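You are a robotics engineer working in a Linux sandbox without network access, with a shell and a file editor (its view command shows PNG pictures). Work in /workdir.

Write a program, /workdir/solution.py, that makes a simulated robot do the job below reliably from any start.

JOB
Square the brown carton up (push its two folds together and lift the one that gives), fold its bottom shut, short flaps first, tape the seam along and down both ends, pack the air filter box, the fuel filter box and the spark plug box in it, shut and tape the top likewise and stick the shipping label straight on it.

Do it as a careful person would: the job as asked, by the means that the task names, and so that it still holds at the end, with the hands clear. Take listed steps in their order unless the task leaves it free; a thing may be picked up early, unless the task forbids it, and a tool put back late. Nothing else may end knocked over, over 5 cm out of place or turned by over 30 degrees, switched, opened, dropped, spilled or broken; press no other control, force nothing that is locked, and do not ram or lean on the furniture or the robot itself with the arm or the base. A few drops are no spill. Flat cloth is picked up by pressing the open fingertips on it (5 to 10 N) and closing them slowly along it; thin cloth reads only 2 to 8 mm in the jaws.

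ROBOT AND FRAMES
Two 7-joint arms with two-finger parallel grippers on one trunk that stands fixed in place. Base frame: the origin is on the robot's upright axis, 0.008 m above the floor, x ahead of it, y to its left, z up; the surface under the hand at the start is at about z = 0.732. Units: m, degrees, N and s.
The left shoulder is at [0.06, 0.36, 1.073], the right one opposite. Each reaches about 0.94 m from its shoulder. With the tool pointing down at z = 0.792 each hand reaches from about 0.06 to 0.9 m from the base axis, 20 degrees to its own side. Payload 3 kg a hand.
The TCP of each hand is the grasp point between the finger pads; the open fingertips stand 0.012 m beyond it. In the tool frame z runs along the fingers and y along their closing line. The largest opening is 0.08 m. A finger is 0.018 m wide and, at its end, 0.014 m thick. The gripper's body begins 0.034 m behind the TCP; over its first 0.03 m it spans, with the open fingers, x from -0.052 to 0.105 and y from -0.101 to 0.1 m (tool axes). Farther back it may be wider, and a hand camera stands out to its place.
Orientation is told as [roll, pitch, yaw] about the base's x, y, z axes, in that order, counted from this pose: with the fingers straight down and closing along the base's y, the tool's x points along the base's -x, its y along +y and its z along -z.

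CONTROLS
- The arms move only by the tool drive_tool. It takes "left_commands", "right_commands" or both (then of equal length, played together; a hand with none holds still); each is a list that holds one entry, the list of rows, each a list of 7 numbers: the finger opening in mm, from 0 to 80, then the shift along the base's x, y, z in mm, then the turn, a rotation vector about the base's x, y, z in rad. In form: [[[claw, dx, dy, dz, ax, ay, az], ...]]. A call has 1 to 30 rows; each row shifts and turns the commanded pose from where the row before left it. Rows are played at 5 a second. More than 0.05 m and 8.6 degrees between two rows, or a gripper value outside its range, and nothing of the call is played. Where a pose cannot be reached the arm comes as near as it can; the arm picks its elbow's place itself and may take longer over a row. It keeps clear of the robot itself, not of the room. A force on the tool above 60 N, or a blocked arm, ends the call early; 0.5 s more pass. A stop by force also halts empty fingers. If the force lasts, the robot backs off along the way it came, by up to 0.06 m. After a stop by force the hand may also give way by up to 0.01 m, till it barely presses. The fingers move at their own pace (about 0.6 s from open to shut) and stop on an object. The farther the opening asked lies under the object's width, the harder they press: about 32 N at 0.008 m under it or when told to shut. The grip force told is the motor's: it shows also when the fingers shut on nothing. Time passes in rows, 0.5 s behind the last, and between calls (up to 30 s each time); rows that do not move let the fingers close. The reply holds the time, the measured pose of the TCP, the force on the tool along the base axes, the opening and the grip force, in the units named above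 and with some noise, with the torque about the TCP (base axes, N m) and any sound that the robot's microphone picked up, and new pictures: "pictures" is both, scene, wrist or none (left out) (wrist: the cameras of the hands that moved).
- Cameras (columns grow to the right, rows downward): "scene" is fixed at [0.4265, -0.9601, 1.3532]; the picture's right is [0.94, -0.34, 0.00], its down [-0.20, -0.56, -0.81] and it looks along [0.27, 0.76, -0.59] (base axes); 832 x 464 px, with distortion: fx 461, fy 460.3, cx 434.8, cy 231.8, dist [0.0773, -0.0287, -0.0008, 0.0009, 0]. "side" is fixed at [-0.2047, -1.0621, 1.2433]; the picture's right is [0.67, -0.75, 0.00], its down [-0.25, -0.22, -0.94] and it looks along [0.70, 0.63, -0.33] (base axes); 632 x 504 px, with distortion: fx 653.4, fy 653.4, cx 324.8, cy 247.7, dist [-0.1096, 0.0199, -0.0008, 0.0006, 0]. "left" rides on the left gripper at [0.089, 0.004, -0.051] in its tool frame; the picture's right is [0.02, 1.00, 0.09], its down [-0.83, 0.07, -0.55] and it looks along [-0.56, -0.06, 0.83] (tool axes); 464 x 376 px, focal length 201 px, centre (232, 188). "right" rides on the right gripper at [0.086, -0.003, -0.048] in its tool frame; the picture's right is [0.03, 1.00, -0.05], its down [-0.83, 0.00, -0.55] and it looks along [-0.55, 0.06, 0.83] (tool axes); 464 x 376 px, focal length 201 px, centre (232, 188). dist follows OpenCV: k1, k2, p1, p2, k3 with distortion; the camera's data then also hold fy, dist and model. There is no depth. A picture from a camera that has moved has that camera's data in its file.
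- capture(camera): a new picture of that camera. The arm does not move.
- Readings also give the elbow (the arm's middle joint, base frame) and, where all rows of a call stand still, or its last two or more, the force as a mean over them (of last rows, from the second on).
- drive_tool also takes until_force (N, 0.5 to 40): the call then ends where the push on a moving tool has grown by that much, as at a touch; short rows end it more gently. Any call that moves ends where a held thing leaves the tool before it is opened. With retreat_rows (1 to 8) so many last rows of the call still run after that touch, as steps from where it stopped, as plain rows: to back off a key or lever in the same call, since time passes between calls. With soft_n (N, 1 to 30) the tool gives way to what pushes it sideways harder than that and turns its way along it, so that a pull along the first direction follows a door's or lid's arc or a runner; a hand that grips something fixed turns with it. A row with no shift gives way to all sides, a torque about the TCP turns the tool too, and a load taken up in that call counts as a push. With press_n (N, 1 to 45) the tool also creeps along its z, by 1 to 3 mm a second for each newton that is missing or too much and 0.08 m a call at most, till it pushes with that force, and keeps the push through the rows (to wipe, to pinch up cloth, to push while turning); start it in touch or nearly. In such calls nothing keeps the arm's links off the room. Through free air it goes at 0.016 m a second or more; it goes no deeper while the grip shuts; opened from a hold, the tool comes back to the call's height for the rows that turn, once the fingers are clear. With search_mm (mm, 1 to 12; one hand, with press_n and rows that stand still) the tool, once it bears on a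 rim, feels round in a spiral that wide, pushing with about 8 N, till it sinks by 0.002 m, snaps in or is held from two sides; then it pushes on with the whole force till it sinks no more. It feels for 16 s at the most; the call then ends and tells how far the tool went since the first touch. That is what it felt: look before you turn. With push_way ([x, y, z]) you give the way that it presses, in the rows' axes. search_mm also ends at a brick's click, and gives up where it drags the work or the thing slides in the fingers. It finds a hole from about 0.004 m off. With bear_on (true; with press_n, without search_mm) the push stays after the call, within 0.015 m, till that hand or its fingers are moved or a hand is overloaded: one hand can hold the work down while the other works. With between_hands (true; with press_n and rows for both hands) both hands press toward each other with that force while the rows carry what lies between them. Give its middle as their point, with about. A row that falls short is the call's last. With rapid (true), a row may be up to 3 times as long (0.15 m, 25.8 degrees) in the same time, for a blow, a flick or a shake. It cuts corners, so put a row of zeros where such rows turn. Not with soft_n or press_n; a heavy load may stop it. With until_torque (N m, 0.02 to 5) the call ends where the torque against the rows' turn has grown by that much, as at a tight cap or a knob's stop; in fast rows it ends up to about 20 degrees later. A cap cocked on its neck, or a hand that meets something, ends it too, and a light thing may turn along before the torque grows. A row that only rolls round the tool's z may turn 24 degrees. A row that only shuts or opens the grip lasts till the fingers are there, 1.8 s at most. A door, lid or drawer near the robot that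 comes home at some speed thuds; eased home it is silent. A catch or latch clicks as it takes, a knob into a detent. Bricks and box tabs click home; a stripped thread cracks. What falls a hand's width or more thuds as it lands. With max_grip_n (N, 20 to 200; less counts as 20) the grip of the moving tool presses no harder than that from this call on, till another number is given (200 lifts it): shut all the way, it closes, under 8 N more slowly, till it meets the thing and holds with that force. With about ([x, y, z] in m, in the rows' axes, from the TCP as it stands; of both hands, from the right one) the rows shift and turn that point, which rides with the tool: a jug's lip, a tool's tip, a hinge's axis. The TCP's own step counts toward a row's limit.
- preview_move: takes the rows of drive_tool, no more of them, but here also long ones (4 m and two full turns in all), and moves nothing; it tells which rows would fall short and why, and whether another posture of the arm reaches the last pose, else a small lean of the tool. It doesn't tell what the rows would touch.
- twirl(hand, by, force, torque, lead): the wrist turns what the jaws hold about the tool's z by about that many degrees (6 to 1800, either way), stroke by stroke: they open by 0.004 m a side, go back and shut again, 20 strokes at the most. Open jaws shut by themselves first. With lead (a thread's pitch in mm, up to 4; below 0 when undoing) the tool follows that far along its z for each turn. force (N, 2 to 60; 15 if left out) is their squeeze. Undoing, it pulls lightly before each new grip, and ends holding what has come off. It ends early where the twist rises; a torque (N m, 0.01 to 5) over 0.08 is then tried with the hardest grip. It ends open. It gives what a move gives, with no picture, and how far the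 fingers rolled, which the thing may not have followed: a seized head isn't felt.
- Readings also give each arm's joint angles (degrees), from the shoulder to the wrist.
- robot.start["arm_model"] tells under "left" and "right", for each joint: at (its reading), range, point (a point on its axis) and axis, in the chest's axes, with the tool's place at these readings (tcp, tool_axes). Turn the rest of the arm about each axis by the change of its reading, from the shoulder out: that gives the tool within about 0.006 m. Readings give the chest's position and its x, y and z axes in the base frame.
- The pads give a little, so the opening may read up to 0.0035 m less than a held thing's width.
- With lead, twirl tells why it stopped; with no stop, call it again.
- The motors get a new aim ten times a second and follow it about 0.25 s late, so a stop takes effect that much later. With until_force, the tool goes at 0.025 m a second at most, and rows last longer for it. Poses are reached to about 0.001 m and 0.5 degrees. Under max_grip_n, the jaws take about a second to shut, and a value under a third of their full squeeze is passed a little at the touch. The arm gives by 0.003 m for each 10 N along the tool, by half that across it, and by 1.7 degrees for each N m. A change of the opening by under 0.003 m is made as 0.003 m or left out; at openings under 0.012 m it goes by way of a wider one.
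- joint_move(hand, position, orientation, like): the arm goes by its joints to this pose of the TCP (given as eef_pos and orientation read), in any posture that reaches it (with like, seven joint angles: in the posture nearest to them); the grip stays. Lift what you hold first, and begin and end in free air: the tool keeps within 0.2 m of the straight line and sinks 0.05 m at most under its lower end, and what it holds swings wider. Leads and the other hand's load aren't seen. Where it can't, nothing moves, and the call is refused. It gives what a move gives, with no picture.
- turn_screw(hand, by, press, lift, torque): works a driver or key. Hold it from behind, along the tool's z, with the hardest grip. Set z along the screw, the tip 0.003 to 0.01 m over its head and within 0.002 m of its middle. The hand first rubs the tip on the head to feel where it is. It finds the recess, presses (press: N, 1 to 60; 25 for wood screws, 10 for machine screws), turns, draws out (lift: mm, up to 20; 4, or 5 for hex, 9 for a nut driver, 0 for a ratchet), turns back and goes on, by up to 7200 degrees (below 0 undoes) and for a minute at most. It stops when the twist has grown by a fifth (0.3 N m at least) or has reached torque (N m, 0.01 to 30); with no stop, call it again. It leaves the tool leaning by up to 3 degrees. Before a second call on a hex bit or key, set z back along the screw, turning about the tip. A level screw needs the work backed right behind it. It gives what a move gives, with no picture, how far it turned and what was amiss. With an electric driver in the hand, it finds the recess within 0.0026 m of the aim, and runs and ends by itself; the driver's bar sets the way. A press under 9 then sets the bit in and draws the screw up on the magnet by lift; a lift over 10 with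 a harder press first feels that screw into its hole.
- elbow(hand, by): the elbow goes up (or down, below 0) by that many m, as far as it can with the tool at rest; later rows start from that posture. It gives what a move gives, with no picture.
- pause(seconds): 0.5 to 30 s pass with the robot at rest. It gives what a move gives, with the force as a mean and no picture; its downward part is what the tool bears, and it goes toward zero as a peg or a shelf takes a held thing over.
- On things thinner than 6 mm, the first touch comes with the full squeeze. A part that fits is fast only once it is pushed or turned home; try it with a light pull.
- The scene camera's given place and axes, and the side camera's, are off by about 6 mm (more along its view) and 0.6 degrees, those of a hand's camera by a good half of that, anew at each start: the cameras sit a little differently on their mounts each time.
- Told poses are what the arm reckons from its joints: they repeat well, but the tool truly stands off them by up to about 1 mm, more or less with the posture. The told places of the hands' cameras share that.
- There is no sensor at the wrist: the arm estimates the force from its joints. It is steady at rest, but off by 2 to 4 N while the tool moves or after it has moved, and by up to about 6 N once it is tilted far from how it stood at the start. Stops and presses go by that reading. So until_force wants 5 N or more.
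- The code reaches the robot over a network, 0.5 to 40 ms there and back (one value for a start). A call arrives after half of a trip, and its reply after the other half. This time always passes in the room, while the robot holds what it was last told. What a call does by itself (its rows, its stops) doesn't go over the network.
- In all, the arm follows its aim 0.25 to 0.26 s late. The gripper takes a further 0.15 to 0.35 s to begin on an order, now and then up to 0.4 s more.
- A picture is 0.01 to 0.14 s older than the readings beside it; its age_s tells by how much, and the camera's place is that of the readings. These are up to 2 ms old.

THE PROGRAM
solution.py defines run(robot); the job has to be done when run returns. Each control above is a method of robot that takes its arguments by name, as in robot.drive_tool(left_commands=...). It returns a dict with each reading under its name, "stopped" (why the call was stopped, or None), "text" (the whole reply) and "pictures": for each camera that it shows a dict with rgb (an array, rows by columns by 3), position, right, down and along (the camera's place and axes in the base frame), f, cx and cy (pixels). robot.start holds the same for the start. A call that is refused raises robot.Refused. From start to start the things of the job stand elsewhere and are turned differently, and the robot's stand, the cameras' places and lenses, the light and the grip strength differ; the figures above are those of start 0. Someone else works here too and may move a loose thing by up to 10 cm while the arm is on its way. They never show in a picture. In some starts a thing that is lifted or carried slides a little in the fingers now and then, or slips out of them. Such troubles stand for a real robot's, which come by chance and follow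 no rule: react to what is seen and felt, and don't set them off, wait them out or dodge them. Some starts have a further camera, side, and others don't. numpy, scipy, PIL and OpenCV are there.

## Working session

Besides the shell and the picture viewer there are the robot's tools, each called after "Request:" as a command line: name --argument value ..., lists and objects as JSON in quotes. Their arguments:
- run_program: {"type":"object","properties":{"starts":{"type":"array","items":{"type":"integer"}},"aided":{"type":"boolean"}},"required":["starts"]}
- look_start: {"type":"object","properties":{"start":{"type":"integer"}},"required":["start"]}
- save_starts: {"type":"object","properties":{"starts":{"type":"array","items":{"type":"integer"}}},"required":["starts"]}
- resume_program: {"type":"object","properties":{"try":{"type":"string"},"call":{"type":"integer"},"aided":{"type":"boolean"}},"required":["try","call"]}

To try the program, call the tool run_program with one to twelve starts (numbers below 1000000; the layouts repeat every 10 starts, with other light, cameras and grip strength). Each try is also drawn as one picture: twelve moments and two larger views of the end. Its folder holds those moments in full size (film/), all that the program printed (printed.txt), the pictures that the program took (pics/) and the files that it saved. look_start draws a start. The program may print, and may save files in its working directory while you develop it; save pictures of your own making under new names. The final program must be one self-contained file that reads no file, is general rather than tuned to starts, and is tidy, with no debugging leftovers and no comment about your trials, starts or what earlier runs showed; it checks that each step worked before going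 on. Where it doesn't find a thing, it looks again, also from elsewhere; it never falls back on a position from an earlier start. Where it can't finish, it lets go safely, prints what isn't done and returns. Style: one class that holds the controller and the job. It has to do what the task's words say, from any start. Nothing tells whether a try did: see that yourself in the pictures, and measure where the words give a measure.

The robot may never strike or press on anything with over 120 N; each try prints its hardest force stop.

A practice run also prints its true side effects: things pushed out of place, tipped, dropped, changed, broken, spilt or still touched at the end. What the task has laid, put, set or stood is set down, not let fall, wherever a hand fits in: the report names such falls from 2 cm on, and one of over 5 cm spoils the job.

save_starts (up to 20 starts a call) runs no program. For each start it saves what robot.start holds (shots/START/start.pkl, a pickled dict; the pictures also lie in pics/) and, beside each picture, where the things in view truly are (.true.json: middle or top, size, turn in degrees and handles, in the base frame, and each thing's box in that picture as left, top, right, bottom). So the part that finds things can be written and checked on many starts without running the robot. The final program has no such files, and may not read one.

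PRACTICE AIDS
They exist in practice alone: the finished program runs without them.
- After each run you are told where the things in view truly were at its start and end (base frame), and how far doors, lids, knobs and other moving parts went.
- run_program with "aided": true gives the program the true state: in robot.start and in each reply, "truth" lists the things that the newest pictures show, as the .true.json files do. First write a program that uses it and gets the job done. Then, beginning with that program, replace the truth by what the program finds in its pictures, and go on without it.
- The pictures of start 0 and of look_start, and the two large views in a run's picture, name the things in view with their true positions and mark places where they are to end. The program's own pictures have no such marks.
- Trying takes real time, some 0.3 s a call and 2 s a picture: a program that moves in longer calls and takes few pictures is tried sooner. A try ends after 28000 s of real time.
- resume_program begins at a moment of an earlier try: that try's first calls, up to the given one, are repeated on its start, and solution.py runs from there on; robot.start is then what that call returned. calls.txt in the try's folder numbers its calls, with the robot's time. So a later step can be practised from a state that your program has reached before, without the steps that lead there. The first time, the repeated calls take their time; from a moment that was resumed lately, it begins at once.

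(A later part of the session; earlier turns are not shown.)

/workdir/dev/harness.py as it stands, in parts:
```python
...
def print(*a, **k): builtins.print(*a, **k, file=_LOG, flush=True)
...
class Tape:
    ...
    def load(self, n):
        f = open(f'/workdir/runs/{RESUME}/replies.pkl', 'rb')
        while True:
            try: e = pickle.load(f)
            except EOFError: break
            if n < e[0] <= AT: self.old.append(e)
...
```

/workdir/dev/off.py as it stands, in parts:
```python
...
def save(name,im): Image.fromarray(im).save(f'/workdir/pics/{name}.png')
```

View /workdir/pics/final155_tape0.png

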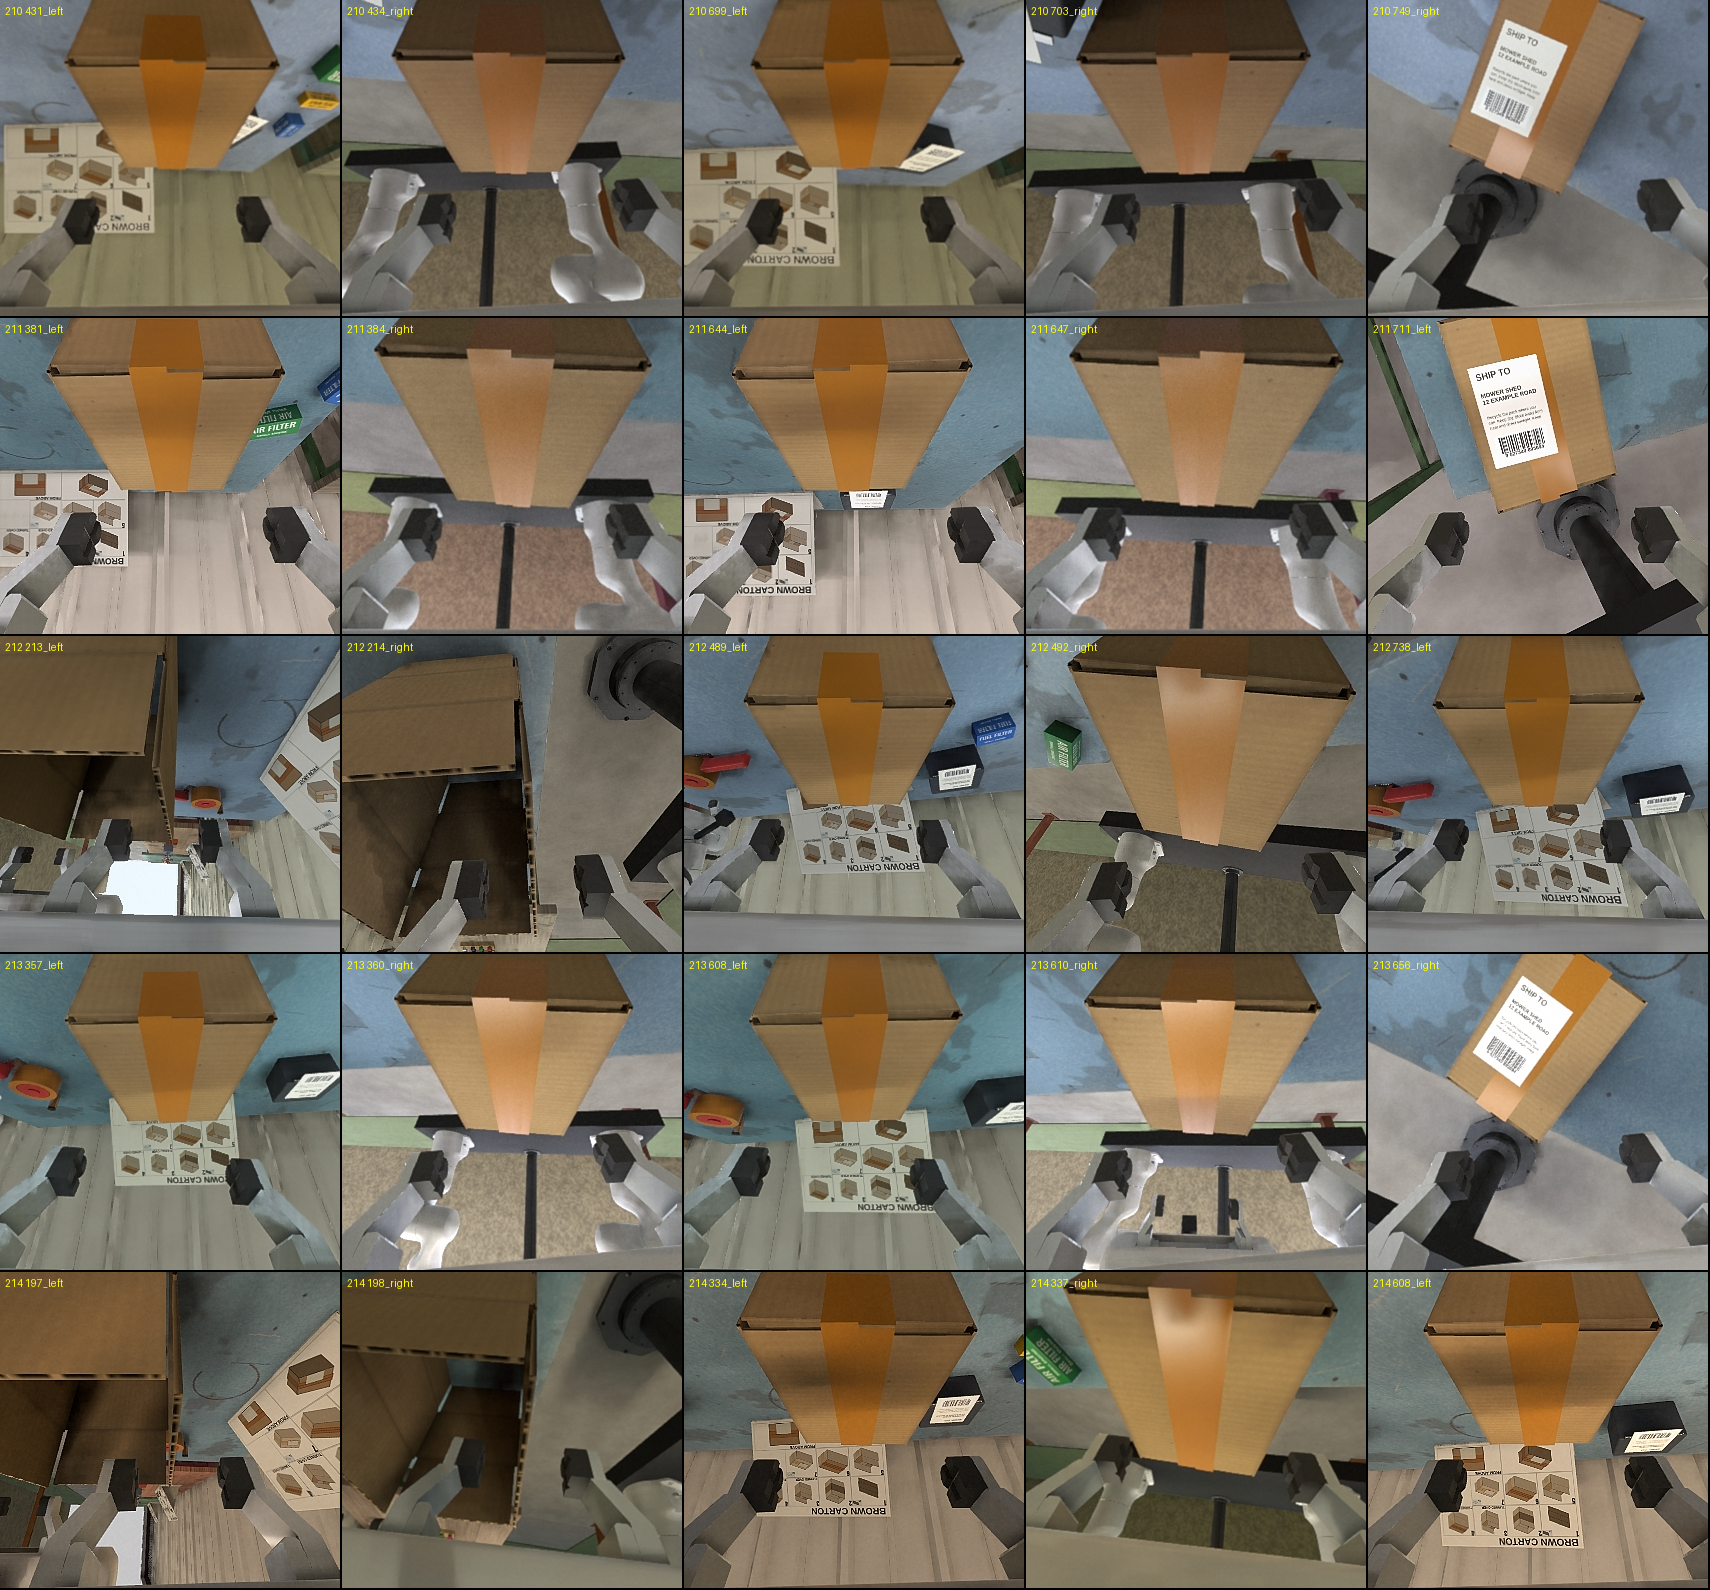

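View /workdir/pics/final155_tape1.png

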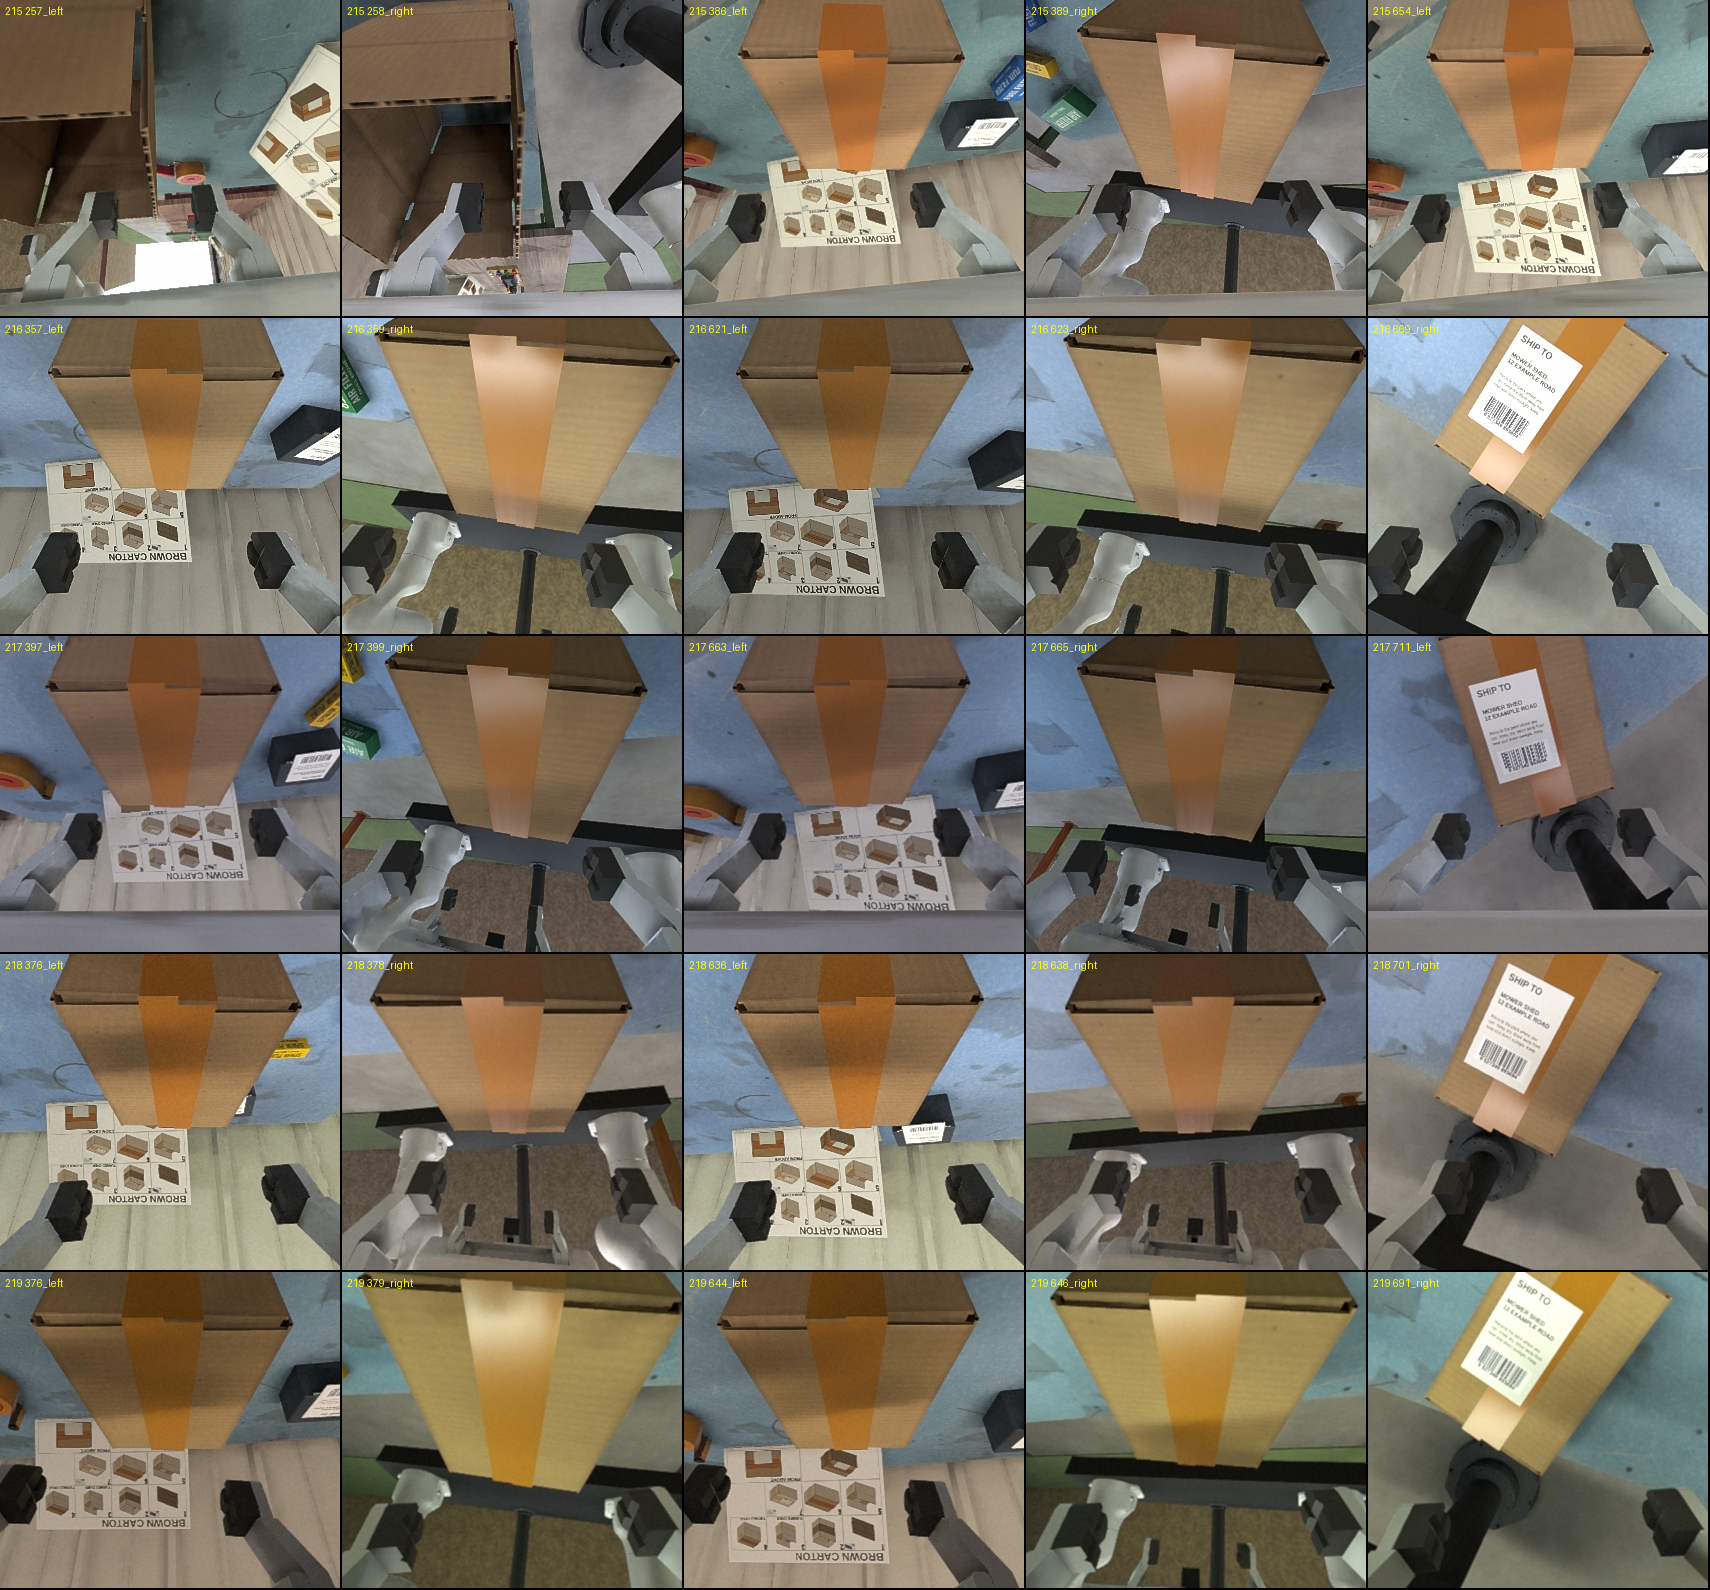

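```bash
cd /workdir && python3 - <<'E'
import glob,json,numpy as np
from PIL import Image,ImageDraw
def sheet(items,cols,name):
    S=Image.new('RGB',(466*cols,378*(-(-len(items)//cols))))
    for i,p in enumerate(items):
        im=Image.open(p).convert('RGB'); ImageDraw.Draw(im).text((5,5),p.split('/')[1][-3:]+' '+p.split('/')[-1],fill=(255,255,0))
        S.paste(im,(466*(i%cols),378*(i//cols)))
    S.save(f'pics/{name}.png')
sheet([f'runs/155_start{s}/pics/{n}.png' for s,n in [(212,'740_right'),(214,'611_right'),(215,'656_right'),(212,'787_right'),(214,'657_left'),(215,'702_left')]],3,'final155_rest')
for p in sorted(glob.glob('runs/155_start212/pics/*.json')):
    n=int(p.split('/')[-1][:3])
    if 270<=n<=495:
        d=json.load(open(p)); print(p.split('/')[-1],np.round(d['position'],2),np.round(d['along'],2))
E
cat runs/155_start212/printed.txt; sed -n 1827,1841p solution.py; sed -n 1591,1619p solution.py; sed -n 1465,1480p solution.py; sed -n 868,880p solution.py; ls runs/155_start212/film
```

```text
275_left.json [0.55 0.19 1.11] [ 0.4  -0.73 -0.56]
277_right.json [ 0.55 -0.25  1.11] [ 0.39  0.73 -0.56]
280_left.json [ 0.66 -0.15  1.02] [ 0.54 -0.78 -0.33]
282_right.json [ 0.77 -0.7   1.02] [ 0.48  0.68 -0.55]
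284_right.json [ 0.76 -0.47  0.9 ] [ 0.61 -0.22 -0.76]
287_right.json [ 0.76 -0.47  0.81] [ 0.61 -0.22 -0.76]
298_left.json [0.62 0.2  1.02] [ 0.4  -0.73 -0.56]
301_right.json [ 0.62 -0.24  1.02] [ 0.4   0.73 -0.56]
303_right.json [ 0.91 -0.16  1.08] [-0.18 -0.04 -0.98]
314_right.json [ 0.72 -0.22  1.08] [-0.18 -0.04 -0.98]
316_right.json [ 0.96 -0.26  0.92] [-0.37  0.1  -0.92]
319_right.json [ 0.96 -0.26  0.83] [-0.36  0.11 -0.93]
329_right.json [ 0.73 -0.52  0.92] [ 0.02  0.38 -0.92]
331_right.json [ 0.73 -0.6   0.9 ] [-0.    0.64 -0.76]
334_right.json [ 0.73 -0.6   0.8 ] [-0.    0.64 -0.77]
343_right.json [ 0.71 -0.31  0.91] [ 0.01  0.54 -0.84]
346_left.json [ 0.6  -0.14  1.02] [ 0.42 -0.74 -0.53]
348_right.json [ 0.61 -0.6   1.02] [ 0.39  0.73 -0.56]
352_right.json [ 0.7  -0.23  0.9 ] [-0.   -0.64 -0.76]
355_right.json [ 0.7  -0.23  0.81] [-0.   -0.64 -0.76]
360_right.json [ 0.7  -0.23  0.9 ] [-0.   -0.65 -0.76]
371_right.json [ 0.83 -0.34  0.9 ] [-0.01 -0.65 -0.76]
373_right.json [ 0.83 -0.34  0.9 ] [-0.01 -0.65 -0.76]
376_right.json [ 0.83 -0.34  0.81] [-0.01 -0.65 -0.76]
381_right.json [ 0.83 -0.34  0.9 ] [-0.01 -0.65 -0.76]
391_left.json [0.59 0.19 1.08] [ 0.32 -0.78 -0.54]
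393_left.json [0.44 0.03 1.07] [ 0.84 -0.2  -0.5 ]
401_right.json [ 0.83 -0.34  0.9 ] [-0.01 -0.65 -0.76]
404_left.json [ 0.61 -0.17  1.02] [ 0.51 -0.78 -0.36]
406_right.json [ 0.73 -0.72  1.02] [ 0.4   0.73 -0.56]
413_left.json [0.63 0.14 0.96] [-0.03 -0.67 -0.74]
414_right.json [ 0.6  -0.17  0.96] [ 0.03  0.76 -0.65]
421_left.json [0.55 0.19 1.11] [ 0.4  -0.73 -0.56]
425_right.json [ 0.55 -0.24  1.11] [ 0.4   0.73 -0.56]
427_right.json [ 0.83 -0.34  0.9 ] [-0.01 -0.64 -0.77]
430_right.json [ 0.83 -0.34  0.81] [-0.01 -0.64 -0.77]
436_right.json [ 0.83 -0.34  0.9 ] [-0.01 -0.64 -0.77]
446_left.json [0.59 0.19 1.08] [ 0.31 -0.79 -0.54]
448_left.json [0.44 0.03 1.07] [ 0.84 -0.22 -0.5 ]
450_left.json [0.58 0.   1.12] [ 0.96 -0.21 -0.16]
454_left.json [0.5  0.01 0.98] [ 0.62 -0.15 -0.77]
455_right.json [ 0.85 -0.09  1.27] [ 0.08  0.76 -0.64]
487_right.json [ 0.83 -0.33  0.9 ] [-0.01 -0.65 -0.76]
489_left.json [0.47 0.01 1.03] [ 0.84 -0.15 -0.52]
492_right.json [ 0.83 -0.07  1.03] [-0.71  0.25 -0.65]
494_left.json [0.55 0.19 1.11] [ 0.39 -0.73 -0.56]
fetch_gun: it slipped out of the fingers
fetch_gun: the carton has been moved
The carton is packed, taped and labelled.
    def fetch_gun(self):
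        """Brings the gun over the carton's far end, with the elbow high so that the wrist stays clear of its stops."""
        self.clear_away('gun')
        self.bring_carton(self.work_place)
        self.gun_rest = self.frames['gun']
        self.take('gun', lambda: self.best_grip('gun', lambda hand, grip, reluctance: np.inf if reluctance else 0))
        self.travel('right', self.gun_path((0.15, 0.075, 90), (0.15, -0.05, 96), (-0.05, 0, 40), (-0.122, -0.045, 40))['right'])
        with contextlib.suppress(RuntimeError):
            self.call('elbow', hand='right', by=0.2)
        self.zero_aim('right')
        self.find('carton', [self.view_carton('left', eye, -0.06 * Z) for eye in ((-0.12, 0.2, 0.16), (-0.24, 0.02, 0.15))])
        if apart(self.frames['carton'], self.work_place) > 0.035:
            raise RuntimeError('the carton has been moved')
        self.check_gun_grip(self.view_carton('left', (-0.1, 0.01, 0.2), (0.15, 0, 0.11), Z))

    def back_off(self):
        """Draws the hands back and up. A box or the gun is put back, or else lowered till it rests on something."""
        for hand in sorted(HANDS, key=lambda hand: hand not in self.held):
            with contextlib.suppress(RuntimeError):
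                if self.squeeze(hand) > 1 and hand not in self.held:
                    self.grip(hand, min(1000 * self.gap(hand) + 20, 80))
                self.nudge(hand, 0.02 * Z - 0.04 * self.aimed[hand][1][:, 2], step=0.015)
        for hand in [hand for hand, (name, _) in self.held.items() if name != 'label']:
            with contextlib.suppress(RuntimeError):
                self.put(hand, self.frames[self.held[hand][0]])
            if hand in self.held:
                with contextlib.suppress(RuntimeError):
                    self.nudge(hand, (self.table - self.aimed[hand][0][2]) * Z, until_force=7)
            if hand in self.held:
                self.let_go(hand, 70)

    def attempt(self, step, *arguments, tries=4):
        """Each step begins by looking, so one that fails is begun again."""
        for left in reversed(range(tries)):
            try:
                return step(*arguments)
            except Exception as trouble:
                print(f'{step.__name__}: {trouble}')
                self.back_off()
                if not left:
                    raise RuntimeError(trouble) from None

    # ------------------------------------------------------------ the job

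    def take(self, name, choose):
        """Grips a thing and lifts it. Returns the hand."""
        hand, grip = self.reach_for(name, choose)
        _, axes, half = self.model(name, self.forms[name])[1][0]
        width = 2000 * np.abs(axes[1]) @ half
        if name in GOODS:
            self.grip_gently(hand, width)
        else:
            self.grip(hand, 0)
        if self.squeeze(hand) < 1 or not 0.6 * width < 1000 * self.gap(hand) < width + 22:
            raise RuntimeError(f'the fingers missed the {name}')
        self.held[hand] = name, settled(grip)
        self.homes.setdefault(name, self.frames[name])
        self.nudge(hand, 0.025 * Z, step=0.01)
        return hand

    def still_holds(self):
        """Whether the fingers feel what they were holding, unless it is too thin for that. A slack grip is read once more."""
        hands = [hand for hand, (name, _) in self.held.items() if name != 'label']
        if any(self.squeeze(hand) < 0.4 for hand in hands):
            self.call('pause', seconds=1)
        return all(self.squeeze(hand) >= 0.4 for hand in hands)

    def lose_load(self):
        """What was held is taken to lie under the hand until it is found again."""
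        for hand, (name, grip) in self.held.items():
            self.note(name, self.resting(name, place_of(within(self.pose(hand), inverse(grip)))))
        self.held = {}

00_0s.png
01_54s.png
02_105s.png
03_149s.png
04_210s.png
05_363s.png
06_538s.png
07_827s.png
08_971s.png
09_1141s.png
10_1408s.png
11_1615s.png
```

View /workdir/pics/final155_rest.png

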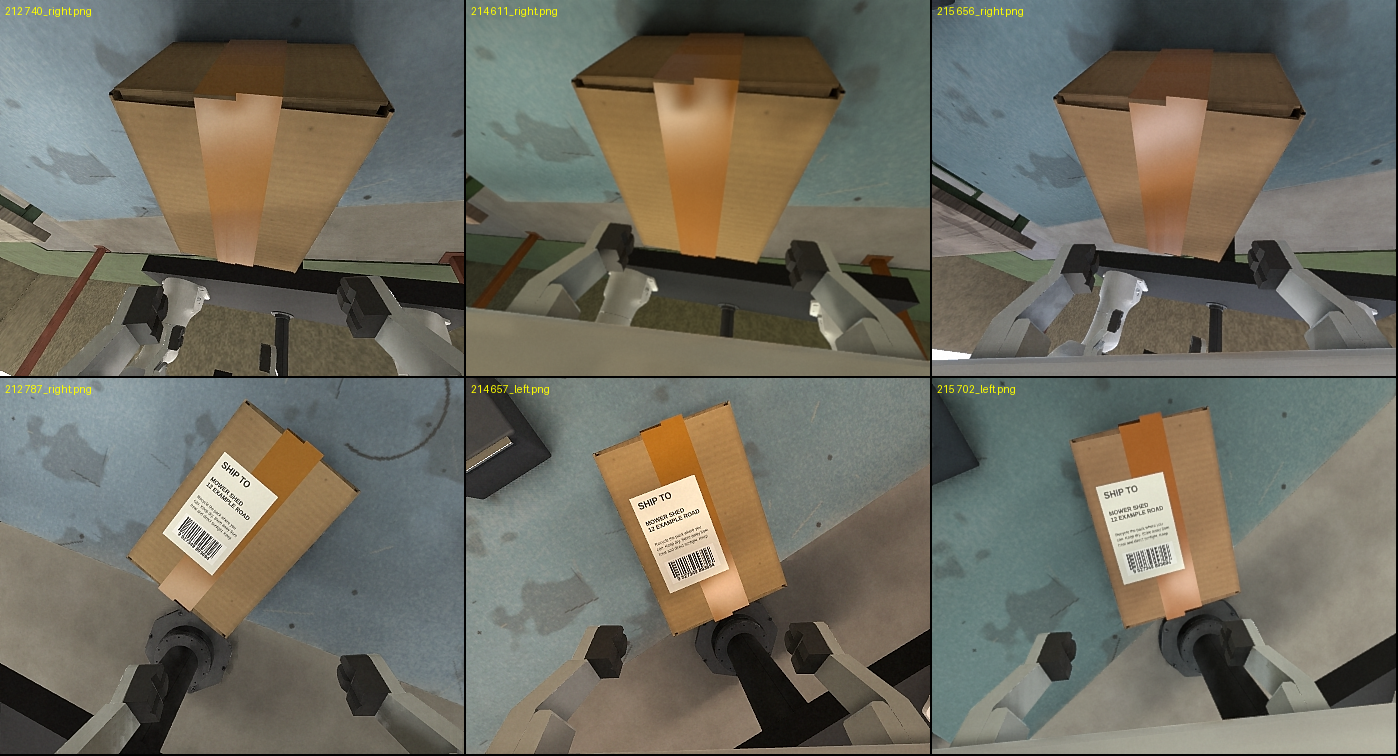

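```bash
cd /workdir && python3 - <<'E'
from PIL import Image,ImageDraw
names='275_left 277_right 282_right 287_right 298_left 301_right 303_right 314_right 346_left 352_right 391_left 421_left'.split()
S=Image.new('RGB',(466*4,378*3))
for i,n in enumerate(names):
    im=Image.open(f'runs/155_start212/pics/{n}.png').convert('RGB'); ImageDraw.Draw(im).text((5,5),n,fill=(255,255,0))
    S.paste(im,(466*(i%4),378*(i//4)))
S.save('pics/final155_212slip.png')
E
md5sum solution.py; grep -nE "open\(|pickle|truth|imwrite|\.save\(|^class |^import|^from" solution.py
```

```text
c7c5a015ac47b42fe3efee3335f34ff2  solution.py
2:import contextlib
3:import itertools
5:import cv2
6:import numpy as np
7:from scipy import ndimage, optimize
8:from scipy.spatial.transform import Rotation
783:class CartonPacker:
```

View /workdir/pics/final155_212slip.png

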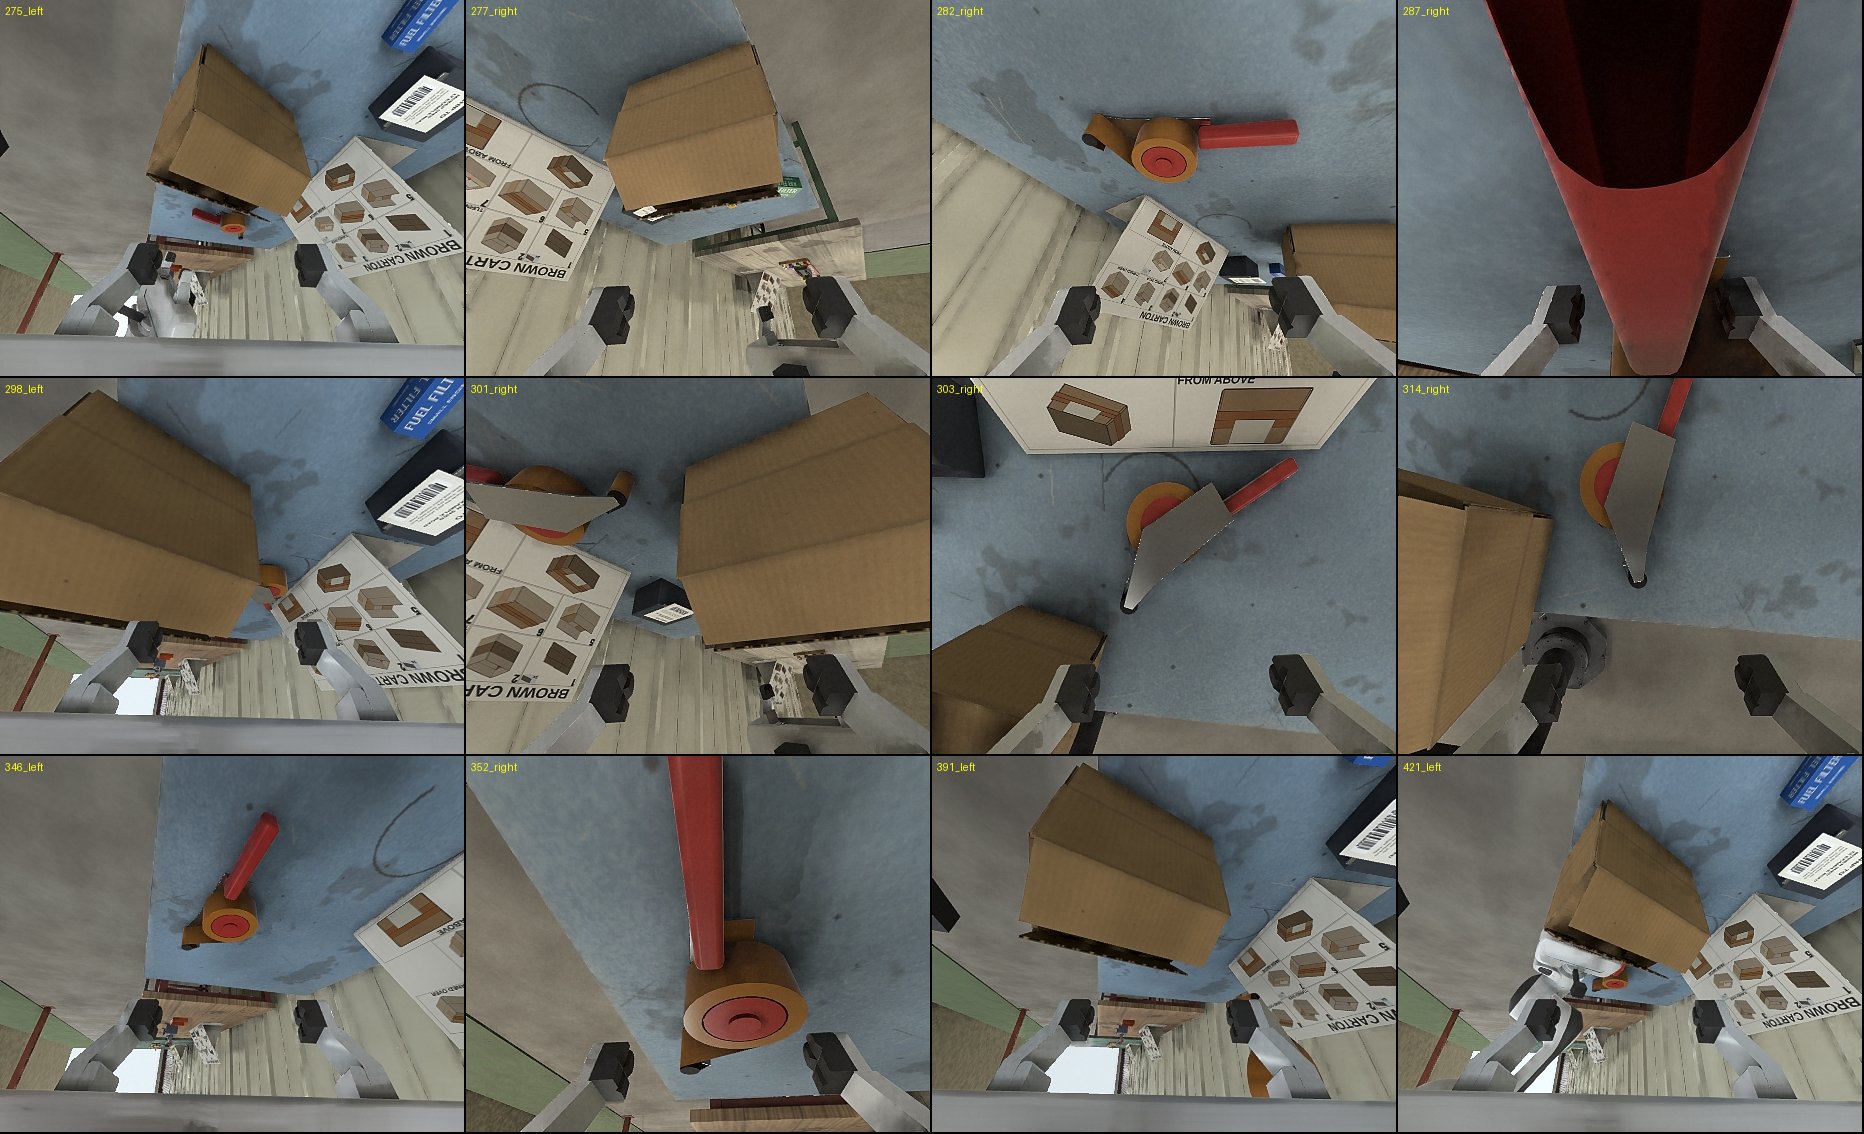

